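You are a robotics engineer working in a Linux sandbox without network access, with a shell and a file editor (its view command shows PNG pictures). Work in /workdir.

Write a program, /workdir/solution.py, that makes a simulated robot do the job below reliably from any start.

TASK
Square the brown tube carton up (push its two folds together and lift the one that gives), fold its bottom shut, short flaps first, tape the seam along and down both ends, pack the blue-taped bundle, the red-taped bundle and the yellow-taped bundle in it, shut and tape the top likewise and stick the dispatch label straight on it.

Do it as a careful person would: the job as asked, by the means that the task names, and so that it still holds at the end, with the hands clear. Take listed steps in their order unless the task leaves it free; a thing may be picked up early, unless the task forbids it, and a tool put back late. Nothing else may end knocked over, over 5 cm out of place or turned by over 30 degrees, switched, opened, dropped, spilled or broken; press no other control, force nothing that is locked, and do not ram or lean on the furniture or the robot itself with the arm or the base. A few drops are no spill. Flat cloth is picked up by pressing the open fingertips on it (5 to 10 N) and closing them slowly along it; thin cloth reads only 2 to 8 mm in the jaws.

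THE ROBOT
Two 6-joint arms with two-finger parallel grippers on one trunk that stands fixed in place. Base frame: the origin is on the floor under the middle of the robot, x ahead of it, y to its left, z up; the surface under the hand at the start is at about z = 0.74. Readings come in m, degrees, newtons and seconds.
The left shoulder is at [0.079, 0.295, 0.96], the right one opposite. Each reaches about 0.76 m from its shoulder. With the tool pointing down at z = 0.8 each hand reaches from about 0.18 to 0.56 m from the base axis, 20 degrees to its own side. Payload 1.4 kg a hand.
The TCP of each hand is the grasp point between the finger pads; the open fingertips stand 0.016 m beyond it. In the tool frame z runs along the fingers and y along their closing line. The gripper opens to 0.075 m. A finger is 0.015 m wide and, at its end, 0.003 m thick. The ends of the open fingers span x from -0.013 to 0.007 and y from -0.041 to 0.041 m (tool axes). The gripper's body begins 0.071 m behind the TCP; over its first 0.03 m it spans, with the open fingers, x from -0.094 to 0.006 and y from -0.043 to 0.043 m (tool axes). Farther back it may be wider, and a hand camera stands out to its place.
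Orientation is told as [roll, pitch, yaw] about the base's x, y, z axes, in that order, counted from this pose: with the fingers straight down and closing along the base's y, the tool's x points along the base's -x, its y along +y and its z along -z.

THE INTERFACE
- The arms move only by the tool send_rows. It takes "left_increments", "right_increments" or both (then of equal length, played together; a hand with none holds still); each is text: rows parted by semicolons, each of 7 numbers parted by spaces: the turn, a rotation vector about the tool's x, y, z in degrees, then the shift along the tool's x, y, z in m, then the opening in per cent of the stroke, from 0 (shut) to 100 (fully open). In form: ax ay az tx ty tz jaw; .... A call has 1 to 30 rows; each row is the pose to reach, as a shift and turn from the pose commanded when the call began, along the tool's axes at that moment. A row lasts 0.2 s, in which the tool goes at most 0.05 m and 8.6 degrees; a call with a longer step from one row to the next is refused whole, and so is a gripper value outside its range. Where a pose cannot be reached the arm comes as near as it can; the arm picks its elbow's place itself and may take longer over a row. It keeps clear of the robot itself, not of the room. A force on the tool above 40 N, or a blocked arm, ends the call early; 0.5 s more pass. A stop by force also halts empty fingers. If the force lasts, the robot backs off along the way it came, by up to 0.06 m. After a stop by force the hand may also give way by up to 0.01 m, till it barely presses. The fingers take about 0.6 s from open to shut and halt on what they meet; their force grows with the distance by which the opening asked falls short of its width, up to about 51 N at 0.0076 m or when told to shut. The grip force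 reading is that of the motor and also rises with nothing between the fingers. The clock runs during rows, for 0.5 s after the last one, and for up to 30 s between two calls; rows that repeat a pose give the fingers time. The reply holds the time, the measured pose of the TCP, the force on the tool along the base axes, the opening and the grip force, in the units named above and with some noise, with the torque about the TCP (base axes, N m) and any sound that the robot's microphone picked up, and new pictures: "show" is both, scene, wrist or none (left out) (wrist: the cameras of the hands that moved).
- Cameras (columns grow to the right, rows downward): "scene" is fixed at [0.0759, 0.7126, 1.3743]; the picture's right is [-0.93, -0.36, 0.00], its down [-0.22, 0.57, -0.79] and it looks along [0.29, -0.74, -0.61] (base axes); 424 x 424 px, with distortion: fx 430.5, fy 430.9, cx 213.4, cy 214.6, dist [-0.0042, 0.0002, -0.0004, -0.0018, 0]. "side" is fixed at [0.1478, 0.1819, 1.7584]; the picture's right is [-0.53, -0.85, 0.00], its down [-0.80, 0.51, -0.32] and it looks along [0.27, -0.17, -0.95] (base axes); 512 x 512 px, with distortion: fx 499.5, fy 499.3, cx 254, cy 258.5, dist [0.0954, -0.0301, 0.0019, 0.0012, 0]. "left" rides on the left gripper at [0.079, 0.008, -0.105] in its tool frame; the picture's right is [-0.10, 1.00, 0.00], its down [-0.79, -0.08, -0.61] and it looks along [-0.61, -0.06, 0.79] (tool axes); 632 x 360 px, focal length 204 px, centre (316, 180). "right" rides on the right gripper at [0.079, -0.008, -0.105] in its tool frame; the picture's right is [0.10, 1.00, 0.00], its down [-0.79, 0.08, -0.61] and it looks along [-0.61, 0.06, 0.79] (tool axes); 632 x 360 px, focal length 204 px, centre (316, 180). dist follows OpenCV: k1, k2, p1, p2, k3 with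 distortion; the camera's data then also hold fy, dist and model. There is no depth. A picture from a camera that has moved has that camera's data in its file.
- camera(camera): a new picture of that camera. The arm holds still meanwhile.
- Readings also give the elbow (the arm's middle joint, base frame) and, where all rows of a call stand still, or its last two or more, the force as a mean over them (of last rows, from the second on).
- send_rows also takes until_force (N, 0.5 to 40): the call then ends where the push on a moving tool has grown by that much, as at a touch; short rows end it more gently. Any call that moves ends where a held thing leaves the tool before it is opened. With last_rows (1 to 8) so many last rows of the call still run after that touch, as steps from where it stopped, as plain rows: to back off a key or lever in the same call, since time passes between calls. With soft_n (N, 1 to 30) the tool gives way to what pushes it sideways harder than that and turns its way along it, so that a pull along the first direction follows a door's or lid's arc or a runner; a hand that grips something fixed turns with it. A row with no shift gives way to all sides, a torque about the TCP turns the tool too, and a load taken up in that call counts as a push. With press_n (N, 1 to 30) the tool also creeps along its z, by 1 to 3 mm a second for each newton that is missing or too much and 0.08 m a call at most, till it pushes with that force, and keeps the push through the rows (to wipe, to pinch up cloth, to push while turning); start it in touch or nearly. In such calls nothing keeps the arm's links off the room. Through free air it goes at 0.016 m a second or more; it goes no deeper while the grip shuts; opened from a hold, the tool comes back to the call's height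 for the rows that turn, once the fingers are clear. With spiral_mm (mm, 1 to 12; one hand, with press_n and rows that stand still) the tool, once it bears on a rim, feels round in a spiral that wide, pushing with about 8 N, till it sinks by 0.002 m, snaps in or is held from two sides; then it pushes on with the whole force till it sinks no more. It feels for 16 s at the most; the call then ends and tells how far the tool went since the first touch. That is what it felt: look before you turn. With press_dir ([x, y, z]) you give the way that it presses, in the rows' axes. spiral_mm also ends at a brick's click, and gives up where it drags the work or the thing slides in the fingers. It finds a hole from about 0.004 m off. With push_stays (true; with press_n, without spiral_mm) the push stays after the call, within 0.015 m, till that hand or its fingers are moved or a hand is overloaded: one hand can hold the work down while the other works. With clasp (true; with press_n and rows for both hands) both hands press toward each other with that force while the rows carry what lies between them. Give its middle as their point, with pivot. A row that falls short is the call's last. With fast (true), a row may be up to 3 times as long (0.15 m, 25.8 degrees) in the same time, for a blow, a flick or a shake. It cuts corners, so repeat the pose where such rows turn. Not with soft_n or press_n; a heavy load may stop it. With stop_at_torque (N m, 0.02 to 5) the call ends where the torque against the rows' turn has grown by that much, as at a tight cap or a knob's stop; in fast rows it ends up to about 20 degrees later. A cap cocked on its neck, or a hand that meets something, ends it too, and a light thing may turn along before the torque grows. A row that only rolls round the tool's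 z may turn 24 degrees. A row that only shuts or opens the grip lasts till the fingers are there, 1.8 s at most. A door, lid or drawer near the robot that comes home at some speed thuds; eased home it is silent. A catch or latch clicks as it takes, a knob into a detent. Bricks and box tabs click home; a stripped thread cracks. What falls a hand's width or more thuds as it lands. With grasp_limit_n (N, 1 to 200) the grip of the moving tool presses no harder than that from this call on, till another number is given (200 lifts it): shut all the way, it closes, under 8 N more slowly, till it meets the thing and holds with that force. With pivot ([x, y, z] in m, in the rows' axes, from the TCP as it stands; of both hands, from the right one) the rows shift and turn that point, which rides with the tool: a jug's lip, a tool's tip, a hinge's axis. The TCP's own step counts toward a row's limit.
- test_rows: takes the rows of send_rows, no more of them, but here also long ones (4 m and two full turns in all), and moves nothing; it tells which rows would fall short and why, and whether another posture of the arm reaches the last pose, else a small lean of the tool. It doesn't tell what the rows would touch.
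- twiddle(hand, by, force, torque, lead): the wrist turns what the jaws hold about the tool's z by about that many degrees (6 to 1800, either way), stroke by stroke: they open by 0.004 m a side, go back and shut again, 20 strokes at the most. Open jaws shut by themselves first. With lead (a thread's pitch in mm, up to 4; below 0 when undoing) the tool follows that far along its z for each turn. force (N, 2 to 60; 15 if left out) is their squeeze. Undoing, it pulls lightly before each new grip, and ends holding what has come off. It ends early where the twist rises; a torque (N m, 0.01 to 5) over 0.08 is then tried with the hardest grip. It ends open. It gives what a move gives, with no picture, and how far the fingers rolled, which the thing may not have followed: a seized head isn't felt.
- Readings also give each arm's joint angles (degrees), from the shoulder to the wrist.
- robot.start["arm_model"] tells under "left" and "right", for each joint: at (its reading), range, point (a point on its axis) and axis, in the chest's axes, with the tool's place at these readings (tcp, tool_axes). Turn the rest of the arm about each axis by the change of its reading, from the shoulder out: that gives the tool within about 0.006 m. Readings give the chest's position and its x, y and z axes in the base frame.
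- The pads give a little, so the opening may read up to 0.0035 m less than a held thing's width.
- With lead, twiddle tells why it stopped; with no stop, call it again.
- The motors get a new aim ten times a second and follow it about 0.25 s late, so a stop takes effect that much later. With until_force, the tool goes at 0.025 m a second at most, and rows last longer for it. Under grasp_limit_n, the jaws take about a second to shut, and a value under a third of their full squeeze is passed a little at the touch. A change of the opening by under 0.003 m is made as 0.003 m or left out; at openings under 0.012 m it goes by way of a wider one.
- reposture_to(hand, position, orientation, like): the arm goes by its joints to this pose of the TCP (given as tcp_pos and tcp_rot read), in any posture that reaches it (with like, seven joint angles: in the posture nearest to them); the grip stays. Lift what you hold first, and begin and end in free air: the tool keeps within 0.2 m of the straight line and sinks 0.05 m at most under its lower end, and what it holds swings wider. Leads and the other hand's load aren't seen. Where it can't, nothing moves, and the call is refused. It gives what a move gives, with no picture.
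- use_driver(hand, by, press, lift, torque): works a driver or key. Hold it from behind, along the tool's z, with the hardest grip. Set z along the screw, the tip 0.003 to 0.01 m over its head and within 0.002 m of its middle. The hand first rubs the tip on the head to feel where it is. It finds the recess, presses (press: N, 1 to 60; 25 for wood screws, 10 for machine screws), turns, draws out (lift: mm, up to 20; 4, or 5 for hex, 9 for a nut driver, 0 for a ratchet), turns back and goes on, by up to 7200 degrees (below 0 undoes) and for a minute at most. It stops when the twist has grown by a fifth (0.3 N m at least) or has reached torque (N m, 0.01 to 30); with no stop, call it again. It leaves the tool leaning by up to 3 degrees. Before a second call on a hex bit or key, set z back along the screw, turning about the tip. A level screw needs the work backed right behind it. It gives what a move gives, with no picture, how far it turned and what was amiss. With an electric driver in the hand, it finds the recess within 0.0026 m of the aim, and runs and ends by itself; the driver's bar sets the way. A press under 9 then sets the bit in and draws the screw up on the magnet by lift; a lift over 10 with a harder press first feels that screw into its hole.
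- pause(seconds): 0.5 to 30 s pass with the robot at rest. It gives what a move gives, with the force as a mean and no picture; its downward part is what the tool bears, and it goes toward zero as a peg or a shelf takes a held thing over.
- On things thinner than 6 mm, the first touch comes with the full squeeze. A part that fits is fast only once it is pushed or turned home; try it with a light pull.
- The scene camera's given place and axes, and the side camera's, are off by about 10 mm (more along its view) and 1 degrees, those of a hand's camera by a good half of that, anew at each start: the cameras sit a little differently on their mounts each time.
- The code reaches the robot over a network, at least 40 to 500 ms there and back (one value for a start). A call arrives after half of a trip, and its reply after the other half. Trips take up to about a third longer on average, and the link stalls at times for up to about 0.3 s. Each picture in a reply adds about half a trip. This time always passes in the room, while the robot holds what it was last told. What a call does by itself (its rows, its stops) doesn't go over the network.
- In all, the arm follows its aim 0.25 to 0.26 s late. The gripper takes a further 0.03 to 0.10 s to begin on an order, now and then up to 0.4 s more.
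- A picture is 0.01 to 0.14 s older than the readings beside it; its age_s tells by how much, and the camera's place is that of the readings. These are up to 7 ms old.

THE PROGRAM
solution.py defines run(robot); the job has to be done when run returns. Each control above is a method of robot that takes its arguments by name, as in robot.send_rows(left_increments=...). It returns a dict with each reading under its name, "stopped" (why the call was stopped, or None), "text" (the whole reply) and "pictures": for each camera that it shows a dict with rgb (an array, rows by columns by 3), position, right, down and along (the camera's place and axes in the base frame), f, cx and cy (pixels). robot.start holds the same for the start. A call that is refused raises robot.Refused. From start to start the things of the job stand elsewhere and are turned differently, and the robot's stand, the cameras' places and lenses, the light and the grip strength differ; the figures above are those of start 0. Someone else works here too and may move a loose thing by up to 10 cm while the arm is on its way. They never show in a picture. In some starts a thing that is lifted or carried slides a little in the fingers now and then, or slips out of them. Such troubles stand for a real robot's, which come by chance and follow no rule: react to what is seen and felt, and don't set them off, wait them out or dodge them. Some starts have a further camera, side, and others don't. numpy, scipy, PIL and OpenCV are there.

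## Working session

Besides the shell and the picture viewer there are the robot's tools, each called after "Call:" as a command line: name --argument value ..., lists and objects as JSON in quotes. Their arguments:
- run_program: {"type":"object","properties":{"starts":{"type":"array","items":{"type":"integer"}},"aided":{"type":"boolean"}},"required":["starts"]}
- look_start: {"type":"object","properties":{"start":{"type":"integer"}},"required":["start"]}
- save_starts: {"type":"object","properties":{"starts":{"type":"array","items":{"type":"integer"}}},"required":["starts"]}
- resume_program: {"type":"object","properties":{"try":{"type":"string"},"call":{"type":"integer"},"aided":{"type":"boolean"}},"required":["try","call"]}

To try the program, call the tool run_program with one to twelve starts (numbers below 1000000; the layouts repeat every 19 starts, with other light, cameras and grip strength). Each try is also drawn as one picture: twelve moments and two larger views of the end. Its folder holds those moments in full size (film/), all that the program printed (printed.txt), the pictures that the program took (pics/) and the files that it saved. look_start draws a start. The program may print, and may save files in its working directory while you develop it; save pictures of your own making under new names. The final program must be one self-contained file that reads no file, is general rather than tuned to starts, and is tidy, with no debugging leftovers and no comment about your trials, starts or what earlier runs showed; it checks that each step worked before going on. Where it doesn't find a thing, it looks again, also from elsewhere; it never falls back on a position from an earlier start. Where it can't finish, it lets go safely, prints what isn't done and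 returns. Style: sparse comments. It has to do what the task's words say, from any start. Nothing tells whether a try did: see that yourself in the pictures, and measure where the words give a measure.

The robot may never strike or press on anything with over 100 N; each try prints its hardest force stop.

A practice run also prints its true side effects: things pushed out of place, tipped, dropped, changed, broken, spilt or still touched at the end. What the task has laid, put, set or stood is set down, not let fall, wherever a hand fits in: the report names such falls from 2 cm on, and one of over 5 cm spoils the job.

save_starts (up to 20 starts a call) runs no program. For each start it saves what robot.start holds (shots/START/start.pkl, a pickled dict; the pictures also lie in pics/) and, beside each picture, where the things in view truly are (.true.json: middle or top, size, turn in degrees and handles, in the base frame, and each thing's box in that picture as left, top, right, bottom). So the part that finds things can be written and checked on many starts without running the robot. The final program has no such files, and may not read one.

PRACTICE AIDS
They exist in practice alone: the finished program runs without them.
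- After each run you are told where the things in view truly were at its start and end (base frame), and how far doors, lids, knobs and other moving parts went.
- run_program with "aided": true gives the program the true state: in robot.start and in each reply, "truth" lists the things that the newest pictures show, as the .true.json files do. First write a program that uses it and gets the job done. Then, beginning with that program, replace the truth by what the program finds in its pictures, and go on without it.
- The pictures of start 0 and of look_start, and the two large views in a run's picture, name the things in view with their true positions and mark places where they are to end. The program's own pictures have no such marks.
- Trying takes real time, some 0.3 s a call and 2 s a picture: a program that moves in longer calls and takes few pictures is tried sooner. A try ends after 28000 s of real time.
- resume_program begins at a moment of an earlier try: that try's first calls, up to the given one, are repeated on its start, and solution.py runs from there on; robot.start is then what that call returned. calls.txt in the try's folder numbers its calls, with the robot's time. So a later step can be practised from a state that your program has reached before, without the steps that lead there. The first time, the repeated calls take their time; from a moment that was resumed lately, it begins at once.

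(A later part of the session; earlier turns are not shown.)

```bash
cd /workdir; cat src/base.py src/space.py
```

```text
import math

import cv2
import numpy as np
from scipy.optimize import least_squares
from scipy.sparse.csgraph import shortest_path
from scipy.spatial.transform import Rotation

UP = np.array([0.0, 0.0, 1.0])
DOWN_POSE = np.diag([-1.0, 1.0, -1.0])
HANDS = ("left", "right")


def vec(*a):
    return np.array(a, float)


def unit(v):
    v = np.asarray(v, float)
    return v / (np.linalg.norm(v) + 1e-12)


def turn(axis, deg):
    return Rotation.from_rotvec(unit(axis) * math.radians(deg)).as_matrix()


def rx(deg):
    return turn((1, 0, 0), deg)


def ry(deg):
    return turn((0, 1, 0), deg)


def rz(deg):
    return turn((0, 0, 1), deg)


def rotvec(R):
    return np.degrees(Rotation.from_matrix(R).as_rotvec())


def from_rotvec(v):
    return Rotation.from_rotvec(np.radians(v)).as_matrix()


def wrap(deg, period=360.0):
    return (deg + period / 2) % period - period / 2


def heading(v):
    return math.degrees(math.atan2(v[1], v[0]))


class Pose:
    def __init__(self, p=(0, 0, 0), R=None):
        self.p = np.array(p, float)
        self.R = np.eye(3) if R is None else np.array(R, float)

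    def __matmul__(self, o):
        if isinstance(o, Pose):
            return Pose(self.p + (self.R @ o.p[..., None])[..., 0], self.R @ o.R)
        return np.asarray(o, float) @ self.R.T + self.p

    def __getitem__(self, i):
        return Pose(self.p[i], self.R[i])

    def inv(self):
        return Pose(-self.R.T @ self.p, self.R.T)

    def moved(self, *d):
        return Pose(self.p + np.ravel(d), self.R)

    def turned(self, R, about):
        return Pose(about + R @ (self.p - about), R @ self.R)

    def blend(self, o, t):
        return Pose(self.p + t * (o.p - self.p), self.R @ from_rotvec(t * rotvec(self.R.T @ o.R)))

    def gap(self, o):
        return np.linalg.norm(o.p - self.p), np.linalg.norm(rotvec(self.R.T @ o.R))

    def __repr__(self):
        return "(%.4f %.4f %.4f | %.1f %.1f %.1f)" % (*self.p, *to_rpy(self.R))


def from_rpy(rpy):
    return Rotation.from_euler("xyz", rpy, degrees=True).as_matrix() @ DOWN_POSE


def to_rpy(R):
    M = R @ DOWN_POSE
    return [math.degrees(math.atan2(M[2, 1], M[2, 2])), math.degrees(-math.asin(np.clip(M[2, 0], -1, 1))),
            math.degrees(math.atan2(M[1, 0], M[0, 0]))]


def tool_axes(fingers, camera_side):
    """Orientation with the fingers along one direction and the hand camera toward another."""
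    z = unit(fingers)
    x = unit(camera_side - z * np.dot(camera_side, z))
    return np.column_stack([x, np.cross(z, x), z])


def aim(yaw, lean=0.0, roll=0.0):
    """Fingers down, leaning outward along the heading yaw, then rolled about themselves."""
    return rz(yaw) @ ry(-lean) @ DOWN_POSE @ rz(roll)


# ---------------------------------------------------------------- kinematics

ROOT = {"left": vec(0.06, 0.3, 0.96), "right": vec(0.06, -0.3, 0.96)}
UPPER, FORE, FORE_BEND = 0.264, math.hypot(0.245, 0.06), math.degrees(math.atan2(0.06, 0.245))
WRIST_LINK, WRIST_TO_TCP = 0.074, vec(0.044, 0.0, 0.1663)
LEVEL_POSE = np.array([[0, 0, 1.0], [0, 1, 0], [-1, 0, 0]])
LOW, HIGH = vec(-148, -88, 2, -88, -88, -118), vec(148, 118, 175, 88, 88, 118)


def joints_of(hand, reading):
    q = reading[hand + "_joint angles"]
    s = -1 if hand == "left" else 1
    return vec(s * q[0], q[1], q[3], q[4], -s * (q[5] - 90), s * q[6])


def joint_readings(hand, q):
    s = -1 if hand == "left" else 1
    return [s * q[0], q[1], 0.0, q[2], q[3], 90 - s * q[4], s * q[5]]


def chain(hand, q):
    """Points and axes of the six joints, and the tool's pose."""
    R1 = rz(q[0])
    shoulder = ROOT[hand] + R1 @ vec(0.02, 0, 0)
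    elbow = shoulder + R1 @ ry(q[1]) @ vec(0, 0, UPPER)
    R3 = R1 @ ry(q[1] + q[2] - 90)
    knuckle = elbow + R3 @ vec(0.245, 0, 0.06)
    R4 = R3 @ ry(q[3])
    wrist = knuckle + R4 @ vec(WRIST_LINK, 0, 0)
    R6 = R4 @ rz(q[4]) @ rx(q[5]) @ LEVEL_POSE
    points = np.array([ROOT[hand], shoulder, elbow, knuckle, wrist, wrist])
    axes = np.array([UP, R1[:, 1], R1[:, 1], R1[:, 1], R4[:, 2], R6[:, 2]])
    return points, axes, Pose(wrist + R6 @ WRIST_TO_TCP, R6)


def solve(hand, pose):
    """Joint angles for one or many poses, and their least distance from a limit in degrees (below 0: out of reach)."""
    wx, wy, wz = np.moveaxis(pose.p - pose.R @ WRIST_TO_TCP - ROOT[hand], -1, 0)
    q1 = np.arctan2(wy, wx)
    c, s = np.cos(q1), np.sin(q1)
    across = [c * pose.R[..., 1, k] - s * pose.R[..., 0, k] for k in range(3)]
    pitch = np.arctan2(-pose.R[..., 2, 2], c * pose.R[..., 0, 2] + s * pose.R[..., 1, 2])
    r = np.hypot(wx, wy) - 0.02 - WRIST_LINK * np.cos(pitch)
    z = wz + WRIST_LINK * np.sin(pitch)
    d = np.hypot(r, z)
    bend = np.arccos(np.clip((d * d - UPPER ** 2 - FORE ** 2) / (2 * UPPER * FORE), -1, 1))
    q2 = np.arctan2(r, z) - np.arctan2(FORE * np.sin(bend), UPPER + FORE * np.cos(bend))
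    q3 = bend + math.radians(FORE_BEND)
    q = wrap(np.degrees(np.stack([q1, q2, q3, pitch - q2 - q3 + math.pi / 2, np.arcsin(np.clip(across[2], -1, 1)),
                                  np.arctan2(across[0], across[1])], -1)))
    return q, np.minimum(np.minimum(q - LOW, HIGH - q).min(-1), (UPPER + FORE - 0.004 - d) * 500)


TIP = vec(-0.002, 0.0, 0.016)


def at_tip(point, R):
    return Pose(np.asarray(point, float) - R @ TIP, R)


STIFFNESS = np.radians([80, 80, 80, 11, 10, 10])
LAG = vec(0.2, 0.42, 0.1, 0.15, 0.17, 0.18)
JITTER = vec(0.25, 0.45, 0.3, 0.3, 0.3, 0.3)


def levers(hand, q, point):
    """Joint torques for a unit force along each base axis at a point of the tool."""
    points, axes, pose = chain(hand, q)
    return np.cross(axes, pose @ point - points)


def pushing(hand, pose, force, point=TIP):
    """The command under which the soft arm stands at this pose while it pushes with this force."""
    q = solve(hand, pose)[0]
    return chain(hand, q + levers(hand, q, point) @ np.asarray(force, float) / STIFFNESS)[2]


# ---------------------------------------------------------------- room to move

TABLE = 0.74
FINGER = np.array([(-0.003, 0, 0.009, 0.007), (-0.010, 0, -0.008, 0.012), (-0.022, 0, -0.026, 0.015),
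                   (-0.045, 0, -0.046, 0.017), (-0.010, 0, -0.050, 0.017)])
HAND = np.array([(x, y, -0.088, 0.022) for x in (-0.075, -0.012) for y in (-0.024, 0.024)]
                + [(x, y, -0.105, 0.012) for x in (-0.07, -0.02) for y in (-0.053, 0.053)]
                + [(-0.044, 0, -0.125, 0.038), (0.04, 0, -0.125, 0.012), (0.086, 0, -0.113, 0.022)])
ARM_GAP = 0.035
SWEEP = vec(7, 7, 6, 4.5, 3.5, 2)


class Box:
    def __init__(self, pose, half):
        self.pose, self.half = pose, np.array(half, float)

    def distance(self, points):
        d = np.abs((points - self.pose.p) @ self.pose.R) - self.half
        return np.linalg.norm(np.maximum(d, 0), axis=-1) + np.minimum(d.max(-1), 0)


BEAM = Box(Pose((0.06, 0, 0.805)), (0.12, 0.41, 0.03))
MAST = Box(Pose((-0.047, 0, 1.3)), (0.035, 0.035, 0.5))
FLOOR = Box(Pose((0.5, 0, TABLE - 0.5)), (1, 1, 0.5))


def spins(axis, deg):
    deg = np.asarray(deg, float)
    return Rotation.from_euler(axis, deg.reshape(-1, 1), degrees=True).as_matrix().reshape(deg.shape + (3, 3))


def forward(hand, q):
    """The tool's poses and the elbow, knuckle and wrist for many sets of joint angles."""
    R1 = spins("z", q[..., 0])
    R3 = R1 @ spins("y", q[..., 1] + q[..., 2] - 90)
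    R4 = R3 @ spins("y", q[..., 3])
    elbow = ROOT[hand] + 0.02 * R1[..., 0] + UPPER * (R1 @ spins("y", q[..., 1]))[..., 2]
    knuckle = elbow + R3 @ vec(0.245, 0, 0.06)
    wrist = knuckle + WRIST_LINK * R4[..., 0]
    R = R4 @ spins("z", q[..., 4]) @ spins("x", q[..., 5]) @ LEVEL_POSE
    return Pose(wrist + R @ WRIST_TO_TCP, R), elbow, knuckle, wrist


def balls(hand, q, jaw=0.0, held=None):
    """Centres and radii of balls that fill the fingers, the hand, the arm from the elbow on and what it holds."""
    pose, elbow, knuckle, wrist = forward(hand, q)
    spread = vec(0, jaw * 0.000375, 0, 0)
    tool = np.vstack([FINGER + spread, FINGER - spread, HAND] + ([] if held is None else [held]))
    arm = np.stack([wrist, knuckle] + [elbow + t * (knuckle - elbow) for t in (0, 0.25, 0.5, 0.75)], -2)
    centres = pose.p[..., None, :] + tool[:, :3] @ np.swapaxes(pose.R, -1, -2)
    return np.concatenate([centres, arm], -2), np.append(tool[:, 3], [0.042] + [0.045] * 5)


class Room:
    """What one arm has to keep clear of; its fingers may touch some of the boxes."""

    def __init__(self, hand, boxes=(), touching=(), other=None, jaw=0.0, held=None):
        self.hand, self.boxes, self.touching, self.other, self.jaw, self.held = hand, boxes, touching, other, jaw, held

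    def clearance(self, q):
        """The lesser of the joints' margin in degrees and the gap in mm."""
        centres, radii = balls(self.hand, q, self.jaw, self.held)
        score = 3 * np.minimum(q - LOW, HIGH - q).min(-1)
        for first, group in ((0, (BEAM, MAST, *self.boxes)), (2 * len(FINGER), self.touching)):
            for box in group:
                score = np.minimum(score, 1000 * (box.distance(centres[..., first:, :]) - radii[first:]).min(-1))
        if self.other is not None:
            gaps = np.linalg.norm(centres[..., None, :] - self.other[0], axis=-1) - radii[:, None] - self.other[1]
            score = np.minimum(score, 1000 * (gaps.min((-1, -2)) - ARM_GAP))
        return score

    def ease(self, pose):
        q, margin = solve(self.hand, pose)
        return np.minimum(3 * margin, self.clearance(q))

    def route(self, a, b, gap=25.0):
        """Joint angles that lead from a to b clear of everything, or None."""
        rng = np.random.default_rng(0)
        first, last = self.clearance(a) - 2, self.clearance(b) - 2
        far = lambda u, v: np.linalg.norm((u - v) * SWEEP, axis=-1)
        free = lambda q: self.clearance(q) > np.minimum(gap, np.minimum(first + 0.1 * far(q, a), last + 0.1 * far(q, b)))
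        line = lambda u, v: np.linspace(u, v, 2 + int(far(u, v) / 6))
        if free(line(a, b)).all():
            return [a, b]
        for count in (120, 500):
            around = [c + rng.normal(size=(count, 6)) * s / SWEEP for c, s in ((a, 25), (b, 25), (a, 70), (b, 70), ((a + b) / 2, 110))]
            nodes = np.vstack(around)
            nodes = np.vstack([a, b, nodes[free(nodes)]])
            cost = far(nodes[:, None], nodes) ** 1.3 + 60
            checked = set()
            for _ in range(4 * count):
                before = shortest_path(cost, indices=0, return_predecessors=True)[1]
                way = [1]
                while way[0] > 0:
                    way.insert(0, before[way[0]])
                if way[0] < 0:
                    break
                blocked = [e for e in zip(way, way[1:]) if e not in checked and not free(line(*nodes[list(e)])).all()]
                if not blocked:
                    return list(nodes[way])
                checked.update(set(zip(way, way[1:])) - set(blocked))
                for i, j in blocked:
                    cost[i, j] = cost[j, i] = 0
        return None


def aims(yaws, leans, rolls):
    """Many orientations at once, and their yaw, lean and roll."""
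    grid = np.array(np.meshgrid(yaws, leans, rolls, indexing="ij"), float).reshape(3, -1).T
    return spins("z", grid[:, 0]) @ spins("y", -grid[:, 1]) @ DOWN_POSE @ spins("z", grid[:, 2]), grid
```

```bash
cd /workdir; cat src/motion.py src/dev.py exp/flaps.py exp/turn.py mk.sh rs.py
```

```text
# ---------------------------------------------------------------- motion

OTHER = {"left": "right", "right": "left"}


class Trouble(Exception):
    pass


class Arms:
    def __init__(self, robot):
        self.robot = robot
        self.last = robot.start
        self.cmd = {h: self.read(h) for h in HANDS}
        self.jaw = {h: min(100.0, robot.start[h + "_width"] / 0.00075) for h in HANDS}

    def read(self, hand, reply=None):
        reply = reply or self.last
        return Pose(reply[hand + "_tcp_pos"], from_rpy(reply[hand + "_tcp_rot"]))

    def force(self, hand):
        return np.array(self.last[hand + "_force"])

    def width(self, hand):
        return self.last[hand + "_width"]

    def send(self, rows, **options):
        """rows: for each hand a list of (pose, jaw)."""
        count = max(len(r) for r in rows.values())
        for first in range(0, count, 30):
            text, ends = {}, {}
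            for hand, todo in rows.items():
                part = [todo[min(i, len(todo) - 1)] for i in range(first, min(first + 30, count))]
                back = self.cmd[hand].inv()
                steps = [(back @ pose, jaw) for pose, jaw in part]
                text[hand + "_increments"] = ";".join(
                    "%.3f %.3f %.3f %.5f %.5f %.5f %.1f" % (*rotvec(s.R), *s.p, jaw) for s, jaw in steps)
                ends[hand] = part[-1]
            self.last = self.robot.send_rows(**text, **options)
            for hand, (pose, jaw) in ends.items():
                self.cmd[hand], self.jaw[hand] = pose, jaw
            if self.last["stopped"] or "out of reach" in self.last["text"]:
                for hand in rows:
                    self.cmd[hand] = self.read(hand)
                return False
        return True

    def move(self, speed=0.2, spin=35.0, jaw=None, hold=0, options=None, **paths):
        """Both hands pass their poses in step."""
        paths = {h: p if isinstance(p, list) else [p] for h, p in paths.items()}
        rows = {h: [] for h in paths}
        here = {h: self.cmd[h] for h in paths}
        jaws = {h: (jaw or {}).get(h, self.jaw[h]) for h in paths}
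        for k in range(max(len(p) for p in paths.values())):
            goal = {h: p[min(k, len(p) - 1)] for h, p in paths.items()}
            gaps = np.array([here[h].gap(goal[h]) for h in paths]).max(0)
            n = max(1, math.ceil(max(gaps[0] / (0.2 * speed), gaps[1] / (0.2 * spin)) - 1e-6))
            for h in paths:
                rows[h] += [(here[h].blend(goal[h], (i + 1) / n), jaws[h]) for i in range(n)]
            here = goal
        for h in paths:
            rows[h] += rows[h][-1:] * hold
        return self.send(rows, **(options or {}))

    def grip(self, options=None, **jaws):
        return self.send({h: [(self.cmd[h], j)] for h, j in jaws.items()}, **(options or {}))

    def swing(self, **goals):
        """Moves by the joints, so that every pose on the way is within reach."""
        ends = {h: (solve(h, self.cmd[h])[0], solve(h, g)[0]) for h, g in goals.items()}
        n = 1
        for h, (a, b) in ends.items():
            way = [chain(h, a + (b - a) * t)[2] for t in np.linspace(0, 1, 21)]
            gaps = np.array([u.gap(v) for u, v in zip(way, way[1:])]).max(0) * 20
            n = max(n, math.ceil(max(gaps[0] / 0.045, gaps[1] / 7.8)))
        return self.move(speed=0.245, spin=42, **{
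            h: [chain(h, a + (b - a) * (i + 1) / n)[2] for i in range(n)] for h, (a, b) in ends.items()})

    def joints(self, hand):
        return solve(hand, self.cmd[hand])[0]

    def room(self, hand, boxes=(), touching=(), jaw=None, held=None, other=None):
        mate = OTHER[hand]
        q = self.joints(mate) if other is None else solve(mate, other)[0]
        return Room(hand, boxes, touching, balls(mate, q, self.jaw[mate]), self.jaw[hand] if jaw is None else jaw, held)

    def go(self, hand, goal, boxes, held=None, speed=0.245):
        """Travels to a pose round whatever is in the way."""
        end, margin = solve(hand, goal)
        way = self.room(hand, [FLOOR, *boxes], held=held).route(self.joints(hand), end) if margin > 0 else None
        if way is None:
            raise Trouble("no way for the %s hand" % hand)
        poses = []
        for a, b in zip(way, way[1:]):
            fine = forward(hand, np.linspace(a, b, 21))[0]
            gaps = np.array([fine[i].gap(fine[i + 1]) for i in range(20)]).max(0) * 20
            n = max(1, math.ceil(max(gaps[0] / (0.185 * speed), gaps[1] / (32 * speed))))
            poses += [chain(hand, q)[2] for q in np.linspace(a, b, n + 1)[1:]] + [chain(hand, b)[2]]
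        return self.move(speed=0.245, spin=42, **{hand: poses[:-1]})

    def look(self, camera):
        reply = self.robot.camera(camera=camera)
        return reply["pictures"][camera]

    def felt(self, hand, point=TIP):
        """The force with which that point of the tool pushes, from how far the joints give."""
        q = solve(hand, self.read(hand))[0]
        give = (solve(hand, self.cmd[hand])[0] - q) / JITTER
        return np.linalg.lstsq(levers(hand, q, point) / (STIFFNESS * JITTER)[:, None], give, rcond=None)[0]

    def exact(self, hand, pose, tolerance=0.001, tries=3, speed=0.05):
        """Brings the tool to a pose in free air, making up for the joints' friction."""
        goal = solve(hand, pose)[0]
        for _ in range(tries):
            todo = goal - solve(hand, self.read(hand))[0]
            self.move(speed=speed, **{hand: chain(hand, goal + LAG * np.tanh(todo / 0.15))[2]})
            if (np.abs(self.read(hand).p - pose.p) < tolerance).all():
                return True
        return False


import pickle
np.set_printoptions(precision=4, suppress=True, linewidth=200)
def truth(reply):
    t = reply.get("truth") or []
    if isinstance(t, dict): t = t.get("things", t)
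    return {x["name"]: x for x in t}
def st(A, tag=""):
    r = A.last
    print("[%s] t=%.1f stop=%s" % (tag, r["time_s"], r["stopped"]), {k: v for k, v in r.items() if "sound" in k or "heard" in k})
    for h in HANDS:
        m = A.read(h); d = (m.p - A.cmd[h].p) * 1000
        print("   ", h[0], m, "err", d.round(1), rotvec(m.R @ A.cmd[h].R.T).round(1), "F", r[h + "_force"], "w", r[h + "_width"], r[h + "_grasp_force"])
def tr(A, cams=("scene", "side"), tag=""):
    T = {}
    for c in cams:
        T.update(truth(A.robot.camera(camera=c)))
    c = T.get("brown tube carton")
    print("   TRUTH", tag, c and (c["centre"], c["yaw"], c["tilt"]), T.get("brown tube carton inside", {}).get("top"),
          {n[18:].replace(" flap", ""): t["now"] for n, t in T.items() if "now" in t})
    for n, t in T.items():
        if not any(k in n for k in ("carton", "leaflet", "bundle", "feeder", "label", "gun")): print("      ", t)
    return T
def chk(h, *poses):
    for g in poses:
        q, m = solve(h, g)
        if m < 1: print("UNREACHABLE", h, g, q.round(0), round(m, 1))
def tr(A, cams=("scene", "side"), tag=""):
    T = {}
    for c in cams:
        T.update(truth(A.robot.camera(camera=c)))
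    c = T.get("brown tube carton")
    ab = lambda n: "".join(w[0] for w in n[18:].replace(" flap", "").replace("back", "kack").split())
    print("   T", tag, c and (c["centre"], c["yaw"], c["tilt"]), T.get("brown tube carton inside", {}).get("top"),
          " ".join("%s=%.0f" % (ab(n), t["now"]) for n, t in sorted(T.items()) if "now" in t))
    for n, t in T.items():
        if not any(k in n for k in ("carton", "leaflet", "bundle", "feeder", "label", "gun")): print("      ", t)
    return T
def st(A, tag="", hands=HANDS):
    r = A.last
    print("[%s] t=%.0f %s" % (tag, r["time_s"], r["stopped"] or ""), [l for l in r["text"].split("\n") if "sound" in l or "hear" in l] or "")
    for h in hands:
        m = A.read(h); d = (m.p - A.cmd[h].p) * 1000
        print("   %s (%.3f %.3f %.3f|%.0f %.0f %.0f) e[%.0f %.0f %.0f] push[%.1f %.1f %.1f] w%.1f" % (h[0], *m.p, *to_rpy(m.R), *d, *A.felt(h), r[h + "_width"]*1000))
STD = ("time_s", "left_", "right_", "chest ", "left joints allow", "right joints allow")
class Spy:
    def __init__(self, robot):
        self.r = robot; self.start = robot.start; self.Refused = robot.Refused; self.n = 0
    def __getattr__(self, name):
        f = getattr(self.r, name)
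        def g(**kw):
            r = f(**kw); self.n += 1
            extra = [l for l in r["text"].split("\n") if l and not l.startswith(STD) and l != "taken"]
            if extra: print("   <%d %s> %s" % (self.n, name, " | ".join(extra)[:400]))
            return r
        return g
def fing(p, R, side, w):
    """pose that puts the tip of the finger on tool-y side 'side' (+1/-1) at p, with opening w"""
    return Pose(vec(*p) - R@(TIP+vec(0,side*w/2,0)), R)
def servo(A, h, goal, n=2, speed=0.05):
    for i in range(n):
        e = goal.p - A.read(h).p
        if np.abs(e).max() < 0.0008: break
        A.move(**{h: A.cmd[h].moved(e)}, speed=speed)
LOG = []
_send = Arms.send
def _logged(self, rows, **o):
    ok = _send(self, rows, **o)
    LOG.append(dict({k: v for k, v in self.last.items() if k not in ("pictures",)}, cmd={h: (self.cmd[h].p, self.cmd[h].R) for h in HANDS}, ok=ok, jaw=dict(self.jaw)))
    pickle.dump(LOG, open("log.pkl", "wb"))
    return ok
Arms.send = _logged
STD = STD + ("stops so far",)
def restore(A):
    r = RESTORE
    for h in HANDS: A.cmd[h] = Pose(*r["cmd"][h]); A.jaw[h] = r["jaw"][h]
def gun(A, cams=("right",)):
    for c in cams:
        for n,t in truth(A.robot.camera(camera=c)).items():
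            if 'gun' in n or 'tape ' in n or n.endswith('tape'): print('   G', {k:v for k,v in t.items() if k not in ('box',)})
def gunpose(p, head, h, nose=(0.145,-0.046,0)):
    z = -rz(head)[:,0]; s = rz(head+90)[:,0]
    x = -(s*math.cos(math.radians(h)) + UP*math.sin(math.radians(h)))
    R = np.column_stack([x, np.cross(z,x), z])
    return Pose(vec(*p) - R@vec(*nose), R)
def loaded(hand, pose, H, force=(0,0,0), mass=4.9, com=(0.0,0,0), nose=(0.145,-0.046,0)):
    q = solve(hand, pose)[0]
    t = levers(hand, q, H@vec(*com)) @ (UP*mass) + levers(hand, q, H@vec(*nose)) @ vec(*force)
    return chain(hand, q + t/STIFFNESS)[2]
_mv = Arms.move
def _strict(self, soft=False, **kw):
    ok = _mv(self, **kw)
    if not ok and not soft: st(self, "FAILED"); raise RuntimeError("move failed")
    return ok
Arms.move = _strict
HALF = {0: 0.1218, 1: 0.0818}; FLAP = {0: 0.074, 1: 0.08}
def frame(T):
    c = T['brown tube carton']; w = [t['now'] if 'back' not in n else 180-t['now'] for n,t in T.items() if n.endswith('wall') and 'now' in t]; th = math.radians(w[0])
    C = Pose(c['centre'], rz(c['yaw']))
    return Pose(C@vec(0.08*math.cos(th),0,0) + rz(c['yaw'])@vec(0,0.0018+0.08*math.sin(th),0.0505), rz(c['yaw']+180))
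def flap(S, k, a):
    """k quarter turns from S.x; axes: x = outer normal, y = along hinge, z = along flap"""
    return S @ Pose(R=rz(90*k)) @ Pose((HALF[k%2],0,0), ry(-a))
def boxes_of(S, angles):
    h = S.p[2]-TABLE
    body = [Box(flap(S,k,0)@Pose((0,0,-h/2)), (0.002,HALF[1-k%2],h/2)) for k in range(4)]
    return body, [Box(flap(S,k,a)@Pose((0,0,FLAP[k%2]/2)), (0.002,HALF[1-k%2]-0.004,FLAP[k%2]/2)) for k,a in enumerate(angles)]
def side(S, d):
    return int(round(wrap(heading(d)-heading(S.R[:,0]))/90))%4
HOME = {'left': Pose((0.30,0.33,1.0),aim(0,10)), 'right': Pose((0.30,-0.33,1.0),aim(0,10))}
def yaw_to(A, S, centre, turn_by, ang):
    kk = side(S, vec(1,0,0)); k = side(S, vec(0,-1,0)); n = flap(S,k,0).R[:,0]
    body, fl = boxes_of(S,ang)
    P = at_tip(flap(S,kk,0)@vec(0,0,0.055)+n*0.04, aim(heading(-n),30))
    E = Pose((*centre,S.p[2]), rz(turn_by)@S.R); G = S.inv()@P
    A.go('left',HOME['left'],body+fl); A.grip(right=50); A.go('right',P.moved(0,0,0.045),body+fl); A.move(right=P, speed=0.08); A.grip(right=0)
    A.move(right=[pushing('right',(S.blend(E,t)@G).moved(0,0,0.02),(0,0,1)) for t in np.linspace(0,1,7)]+[E@G], speed=0.08, spin=25)
    A.grip(right=50); A.move(right=(E@G).moved(0,0,0.05), speed=0.08)
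EDGE = vec(0.007,0,-0.012); LENS = vec(0.085,0,-0.103)
def toward(S, d): return S@Pose(R=rz(90*side(S,d)))
def ramp(A, w, S, ang):
    body, fl = boxes_of(S,ang); R = aim(heading(S.R[:,0])-3,72)
    def at(a, f=0, up=0):
        return pushing(w, Pose(flap(S,0,a)@vec(0,0,0.074)+UP*up-R@EDGE, R), f*R[:,0], EDGE)
    A.go(w, at(0,up=0.04), body+fl); A.move(**{w:at(0,up=0.01)}, speed=0.1)
    A.move(**{w:[at(a,f) for a,f in ((0,3),(10,5),(20,6),(35,7),(50,7),(65,7),(80,7))]}, speed=0.05)
    A.move(**{w:[at(a) for a in (65,45,25)]+[at(10,up=0.03)]}, speed=0.1)
ROLLER = vec(0.145,-0.046,0)
def gun_at(S, x, z, h):
    """S.x = travel direction; roller centre at (x,0,z) in S"""
    R = S.R @ ry(-h) @ np.array([[-1,0,0],[0,0,1.0],[0,1,0]])
    return Pose(S@vec(x,0,z) - R@ROLLER, R)
def rgrip(lean): return Pose((-0.060,-0.017,-0.006), aim(180,lean))
GUNB = np.array([(-0.14,-0.017,0,0.022),(-0.10,-0.017,0,0.022),(0.025,0.005,0,0.062),(0.10,-0.025,0,0.032),(0.14,-0.043,0,0.029)])
def heldballs(H, B): return np.c_[H@B[:,:3], B[:,3]]
def everything(A, cams):
    seen = {}
    for c in cams: seen.update(truth(A.robot.camera(camera=c)))
    for n,t in seen.items():
        if not any(k in n for k in ("flap","wall","leaflet","bundle","label","inside")): print('   E', {k:v for k,v in t.items() if k not in ('box','size','foot_top_z','handles')})
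    print('   ', ' '.join('%s=%.0f'%(n[18:],t['now']) for n,t in seen.items() if 'now' in t and 'bottom' in n))
EYE = {h: Pose((0.079,s*0.008,-0.105), np.column_stack([unit((-0.10*s,1,0)),unit((-0.79,-0.08*s,-0.61)),unit((-0.61,-0.06*s,0.79))])) for h,s in (('left',1),('right',-1))}
def view(A, hand, target, froms, obs):
    """best pose with the camera at one of froms looking at target"""
    R, grid = aims(range(-150,151,15), range(-40,91,10), range(-60,61,30)); best=(-99,None)
    for p in froms:
        d = unit(vec(*target)-p); dc = np.einsum('nij,i->nj', R@EYE[hand].R, d)
        ok = (dc[:,2]>0.75)&(dc[:,1]<0.0)&(dc[:,1]>-0.5)
        P = Pose(p-R[ok]@EYE[hand].p, R[ok]); e = A.room(hand,[FLOOR,*obs]).ease(P); e = np.minimum(e,30)+10*dc[ok,2]
        if len(e) and e.max()>best[0]: best=(e.max(),P[e.argmax()])
    return best[1]
def cart(A, cams=('scene','side')):
    T = {}
    for c in cams: T.update(truth(A.robot.camera(camera=c)))
    for n in ('brown tube carton','brown tube carton back wall','brown tube carton inside'):
        if n in T: print('   ', n[12:], {k:v for k,v in T[n].items() if k in ('centre','top','yaw','tilt')})
    return T
def tip_over(A, c0, y0, c1, y1, ext, grips, f=6):
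    corners = np.array([(x,0,z) for x in ext[0] for z in ext[1]])
    def body(t, up):
        R = rz(y0+(y1-y0)*t)@ry(90*t)
        return Pose((*(np.array(c0)+(np.array(c1)-c0)*t), TABLE-(corners@R.T)[:,2].min()+up), R)
    def at(h, B, out=0, f=0, w=0):
        s = 1 if h=='left' else -1; p0,tilt,cam = grips[h]
        R = B.R@ry(p0)@rz(-s*tilt)@rx(cam*90)@LEVEL_POSE
        g = at_tip(B@vec(0,s*(0.0836+out),0), R); chk(h,g)
        return pushing(h, g, -s*f*B.R[:,1]+UP*w)
    box = lambda B: [Box(B@Pose((np.mean(ext[0]),0,np.mean(ext[1]))), (np.ptp(ext[0])/2,0.0836,np.ptp(ext[1])/2))]
    B = body(0,0); A.grip(left=0, right=80)
    for h in HANDS: A.go(h, at(h,B,0.035), box(B))
    A.move(**{h:[at(h,B,0.008)] for h in HANDS}, speed=0.08); A.move(**{h:[at(h,B,0,f)] for h in HANDS}, speed=0.03); st(A,'clasp'); cart(A)
    A.move(**{h:[at(h,body(0,0.015),0,f,0.5)]+[at(h,body(t,0.02),0,f,0.5) for t in (0.15,0.3,0.5)] for h in HANDS}, speed=0.08, spin=25); st(A,'half'); cart(A)
    A.move(**{h:[at(h,body(t,0.02),0,f,0.5) for t in (0.7,0.85,1)] for h in HANDS}, speed=0.08, spin=25); st(A,'end'); cart(A)
    B = body(1,-0.003); A.move(**{h:[at(h,B,0,f)] for h in HANDS}, speed=0.04)
    A.move(**{h:[at(h,B,0.005),at(h,B,0.035)] for h in HANDS}, speed=0.06); cart(A)
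#!/bin/bash
cd /workdir; cat src/base.py src/space.py src/motion.py src/dev.py "$@" > solution.py; python3 -m py_compile solution.py
# usage: rs.py RUN CALL  -> prints a RESTORE line with the commanded poses at that call
import pickle,sys,numpy as np
run,call=sys.argv[1],int(sys.argv[2])
t=[float(l.split()[1]) for l in open('runs/%s/calls.txt'%run) if int(l.split()[0])==call][0]
L=pickle.load(open('runs/%s/log.pkl'%run,'rb')); r=min(L,key=lambda r:abs(r['time_s']-t))
assert abs(r['time_s']-t)<0.4,(t,r['time_s'])
print('RESTORE =',repr(dict(cmd={h:(p.round(6).tolist(),R.round(7).tolist()) for h,(p,R) in r['cmd'].items()},jaw=r.get('jaw',dict(left=0,right=40)))))
```

```bash
cd /workdir; for r in 057 061 062 063 064 065; do echo "=== $r"; sed -n '/^def run/,$p' runs/${r}_start5/solution.py; done
```

```text
=== 057
def run(robot):
    robot = Spy(robot); A = Arms(robot); restore(A)
    A.move(right=A.cmd['right'].moved(0,-0.08,0.03)); A.grip(left=0,right=0)
    ang = {}
    HOME = {'left': Pose((0.30,0.33,1.0),aim(0,10)), 'right': Pose((0.30,-0.33,1.0),aim(0,10))}
    for w in ('left','right'):
        S = frame(tr(A,('scene','side'))); o = OTHER[w]
        k = side(S, vec(0,1 if o=='left' else -1,0))
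        body, fl = boxes_of(S,[ang.get(i,0) for i in range(4)])
        out = heading(flap(S,k,0).R[:,0]); R = aim(out-3*np.sign(out),72)
        def ramp(a, f=0, up=0):
            return pushing(w, Pose(flap(S,k,a)@vec(0,0,0.074)+UP*up-R@EDGE, R), f*R[:,0], EDGE)
        A.go(o, HOME[o], body+fl); A.go(w, ramp(0,up=0.04), body+fl); A.move(**{w:ramp(0,up=0.01)}, speed=0.1)
        A.move(**{w:[ramp(a,f) for a,f in ((0,3),(10,5),(20,6),(35,7),(50,7),(65,7),(80,7))]}, speed=0.05); st(A,'80',[w]); tr(A,('side',))
        A.move(**{w:[ramp(a) for a in (65,45,25)]+[ramp(20,up=0.02)]}, speed=0.1); ang[k]=45
    A.go('right', HOME['right'], body+fl)
    for w in ('right','left'):
        S = frame(tr(A,('scene','side'))); o = OTHER[w]
        k = side(S, vec(0,1 if w=='left' else -1,0)); kk = side(S, vec(-1,0,0))
        body, fl = boxes_of(S,[ang.get(i,0) for i in range(4)])
        inward = heading(-flap(S,k,0).R[:,0])
        P = at_tip(flap(S,kk,0)@vec(0,0,0.058)-flap(S,k,0).R[:,0]*0.085, aim(inward+180,35))
        def arc(a, f=0, out=0):
            F = flap(S,k,a); lat = flap(S,kk,0).R[:,0]*0.01
            return pushing(w, at_tip(F@vec(0.007+out,0,0.058)+lat, aim(inward,55-0.35*a)), -f*F.R[:,0])
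        A.grip(**{w:0,o:50})
        A.go(w, arc(40,out=0.04), body+fl); A.go(o, P.moved(0,0,0.045), body+fl)
        A.move(**{o:P, w:arc(40,out=0.01)}, speed=0.08); A.grip(**{o:0}); st(A,'pinch'); tr(A,('side',))
        for aa in ((55,70,90),(110,130,145),(160,)):
            A.move(**{w:[arc(a,4) for a in aa]}, speed=0.05); st(A,str(aa[-1]),[w]); tr(A,('side',))
        A.move(**{w:[arc(a) for a in (150,125,100,80,60)]}, speed=0.08); ang[k]=95
        A.grip(**{o:50}); A.move(**{o:P.moved(0,0,0.045), w:arc(60).moved(0,0,0.02)}, speed=0.1)
    tr(A,('side','scene'))
=== 061
def run(robot):
    robot = Spy(robot); A = Arms(robot); restore(A)
    A.grip(left=40,right=0)
    S = toward(frame(tr(A,('scene','side'))), vec(0,1,0)); u = S.R[:,0]
    body, fl = boxes_of(S,[55,0,40,0]); n = flap(S,3,0).R[:,0]
    def hold(a, lean, f=0, out=0, r=0.058):
        F = flap(S,2,a); R = aim(heading(u), lean); g = Pose(F@vec(0.002+out,0,r)-n*0.015-R@LENS, R); chk('right',g)
        return pushing('right', g, -f*F.R[:,0], LENS)
    best = max((min(solve('left',flap(S,3,a)@flap(S,3,0).inv()@at_tip(flap(S,3,0)@vec(0,0,0.058)+u*0.088+UP*up, aim(heading(-u),l)))[1] for a,up in ((0,0.045),(0,0),(40,0),(75,0))),l) for l in range(60,86,3)); print(best)
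    G = flap(S,3,0).inv()@at_tip(flap(S,3,0)@vec(0,0,0.058)+u*0.088, aim(heading(-u),best[1]))
    A.go('right', hold(40,72,out=0.035), body+fl)
    A.go('left', (flap(S,3,0)@G).moved(0,0,0.045), body+fl); A.move(left=flap(S,3,0)@G, speed=0.06); A.grip(left=0); st(A,'pinch'); tr(A,('side',))
    for ws in (((40,72,0),(55,75,3),(70,78,4),(85,78,4)),((90,62,4),),((95,46,5),),((100,40,5),)):
        A.move(right=[hold(*w) for w in ws], speed=0.05, spin=20); st(A,str(ws[-1]),['right']); T=tr(A,('side',))
    if min(T['brown tube carton %s bottom flap'%s]['now'] for s in ('left','right'))<85: return
    for aa in ((0,10,20),(30,40)):
        A.move(left=[pushing('left',flap(S,3,a)@G,(0,0,-7)) for a in aa], speed=0.05, spin=20); st(A,str(aa),['left']); tr(A,('side',))
    A.move(right=[hold(90,46).moved(0,0,0.03).moved(-n*0.015),hold(90,46).moved(-u*0.05-n*0.03+UP*0.1)], speed=0.1); tr(A,('side',))
    for aa in ((50,60),(70,80)):
        A.move(left=[pushing('left',flap(S,3,a)@G,(0,0,-7)) for a in aa], speed=0.05, spin=20); st(A,str(aa),['left']); tr(A,('side',))
=== 062
def run(robot):
    robot = Spy(robot); A = Arms(robot); restore(A)
    S = toward(frame(tr(A,('scene','side'))), vec(0,1,0)); u = S.R[:,0]
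    G = flap(S,3,0).inv()@at_tip(flap(S,3,0)@vec(0,0,0.058)+u*0.088, aim(heading(-u),72))
    body, fl = boxes_of(S,[90,0,90,80])
    A.go('right', Pose((0.36,-0.42,1.0),aim(0,10)), body+fl)
    E = Pose((0.45,-0.05,S.p[2]), rz(150))
    A.move(left=[pushing('left',flap(S,3,a)@G,(0,0,-f)) for a,f in ((65,5),(50,3))], speed=0.06); tr(A,('side',))
    A.move(left=[pushing('left',flap(S.blend(E,t),3,50)@G,(0,0,-2.5)) for t in np.linspace(0,1,7)], speed=0.06, spin=20); st(A,'yawed',['left'])
    A.move(left=[pushing('left',flap(E,3,a)@G,(0,0,-7)) for a in (50,65,80)], speed=0.06)
    S = toward(frame(tr(A,('scene','side'))), vec(-1,0,0)); print(S); u = S.R[:,0]; body, fl = boxes_of(S,[90,0,90,80])
    def face(h, k, a, f=0, r=0.066, out=0, along=0, yaw=0):
        F = flap(S,k,a); n = flap(S,k,0).R[:,0]; g = at_tip(F@vec(0.006+out,0,r)+u*along, aim(heading(-n)+yaw, 55)); chk(h,g)
        return pushing(h, g, -f*F.R[:,0])
    A.go('right', face('right',1,0,out=0.03), body+fl)
    for aa,f in (((0,10,20),5),((35,50),6),((70,90),7),((90,),10)):
        A.move(right=[face('right',1,a,f) for a in aa], speed=0.05); st(A,str(aa[-1])); T=tr(A,('side',))
    A.move(left=[pushing('left',flap(S,3,a)@G,(0,0,-f)) for a,f in ((60,4),(42,0))], speed=0.06); A.grip(left=30); A.move(left=flap(S,3,42)@G@Pose((0,0,-0.06)), speed=0.08); tr(A,('side',))
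    A.grip(left=0); body, fl = boxes_of(S,[90,90,90,38])
    A.go('left', face('left',3,38,out=0.03,along=0.06,yaw=30), body+fl)
    for aa,f in (((38,50),4),((70,90),7),((90,),10)):
        A.move(left=[face('left',3,a,f,along=0.06,yaw=30) for a in aa], speed=0.05); st(A,str(aa[-1])); T=tr(A,('side',))
    A.move(left=[face('left',3,a,along=0.06,yaw=30) for a in (80,60,40,20)], right=[face('right',1,a) for a in (80,60,40,20)], speed=0.08); tr(A,('side','scene'))
=== 063
def run(robot):
    robot = Spy(robot); A = Arms(robot); restore(A)
    S = toward(frame(tr(A,('scene','side'))), vec(-1,0,0)); u = S.R[:,0]; body, fl = boxes_of(S,[90,52,90,52]); obs = body+fl
    G = Pose((0.493,-0.498,0.769), rz(5)); N = Pose((-0.062,-0.017,-0.006), aim(0,10))
    g = G@N; A.go('right', g.moved(0,0,0.07), obs); A.grip(right=70); A.move(right=g.moved(0,0,0.03), speed=0.15); A.exact('right', g); A.grip(right=0)
    G2 = Pose((0.44,-0.40,0.769), rz(80)); H = N.inv()
    A.move(right=[loaded('right',(G.blend(G2,t)@N).moved(0,0,0.03),H) for t in (0,0.33,0.66,1)]+[G2@N], speed=0.08); A.grip(right=70)
    A.move(right=(G2@N).moved(0,0,0.09)); t = truth(robot.camera(camera='right'))['blue tape gun']; G2 = Pose(t['centre'], rz(t['yaw'])); print(G2)
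    N = rgrip(0); g = G2@N; H = N.inv(); chk('right', g)
    A.go('right', g.moved(0,0,0.08), obs); A.move(right=g.moved(0,0,0.03), speed=0.15); A.exact('right', g); A.grip(right=0); st(A,'gun',['right'])
    A.move(right=loaded('right',g.moved(0,0,0.12),H), speed=0.1)
    A.go('right', loaded('right', gun_at(S,-0.18,0.0,75)@N, H), obs, held=heldballs(H,GUNB), speed=0.15); st(A,'ready',['right']); gun(A,('side','right'))
    def strad(z, f=0): return pushing('left', at_tip(S@vec(0.085,0,z), aim(heading(-u),45)), (0,0,-f))
    A.grip(left=65); A.go('left', strad(0.08), obs)
    A.move(left=[strad(0.045),strad(0.03,8)], speed=0.06); tr(A,('side',)); A.move(left=strad(0.015,13), jaw=dict(left=45), speed=0.05); A.move(left=strad(0.005,18), jaw=dict(left=35), speed=0.05); st(A,'strad'); tr(A,('side','left'))
=== 064
def run(robot):
    robot = Spy(robot); A = Arms(robot); restore(A)
    S = toward(frame(tr(A,('scene','side'))), vec(-1,0,0)); u = S.R[:,0]
    N = rgrip(0); H = N.inv()
    def at(x,z,h,fx=0,fz=0):
        g = gun_at(S,x,z,h)@N; chk('right',g); return loaded('right', g, H, S.R@vec(fx,0,fz))
    def rep(tag):
        print(tag, 'roller', S.inv()@(A.read('right')@(H@ROLLER)), A.force('right'), 'gap', A.room('right').clearance(solve('right',A.read('right'))[0]).round()); everything(A,('side','left','scene'))
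    A.move(right=[at(-0.16,-0.055,75),at(-0.14,-0.055,75)], speed=0.08); A.move(right=at(-0.134,-0.055,75,4), speed=0.03); rep('touch')
    A.move(right=at(-0.134,-0.005,75,4), speed=0.03); rep('up')
    A.move(right=[at(-0.131,0.009,75,3,-3),at(-0.122,0.013,72,0,-5),at(-0.09,0.013,72,0,-5)], speed=0.03); rep('top')
=== 065
def run(robot):
    robot = Spy(robot); A = Arms(robot); restore(A)
    S = toward(frame(tr(A,('scene','side'))), vec(-1,0,0)); u = S.R[:,0]; n = -S.R[:,1]
    N = rgrip(0); H = N.inv()
    def at(x,z,h,fx=0,fz=0):
        g = gun_at(S,x,z,h)@N; chk('right',g); return loaded('right', g, H, S.R@vec(fx,0,fz))
    def rep(tag):
        print(tag, 'roller', S.inv()@(A.read('right')@(H@ROLLER)), A.force('right'), 'gap', A.room('right').clearance(solve('right',A.read('right'))[0]).round()); everything(A,('side','left'))
    A.move(right=at(-0.03,0.013,70,0,-5), speed=0.04); rep('top')
    def strad(z, f=0): return pushing('left', at_tip(S@vec(0.085,0,z), aim(heading(-u),45)), (0,0,-f))
    A.move(left=[strad(0.005,10),strad(0.01),strad(0.05)], speed=0.1); rep('let go')
    def aside(z, f=0): return pushing('left', at_tip(S@vec(0.02,-0.066,z), aim(heading(-n)+30,50)), (0,0,-f))
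    A.move(left=aside(0.05), jaw=dict(left=0), speed=0.15); A.move(left=[aside(0.005),aside(0.003,12)], speed=0.08)
    A.move(right=[at(0.04,0.013,55,0,-5),at(0.11,0.013,35,0,-5)], speed=0.04); rep('end')
    A.move(right=[at(0.124,0.012,33,-1,-4),at(0.132,0.004,32,-3,-2),at(0.134,-0.01,32,-4),at(0.134,-0.055,32,-4)], speed=0.03); rep('down')
    for h in (42,52,62):
        A.move(right=at(0.134,-0.055,h,-4), speed=0.03, spin=15); rep('h%d'%h)
    A.move(right=at(0.17,-0.055,62), speed=0.05); rep('off')
```

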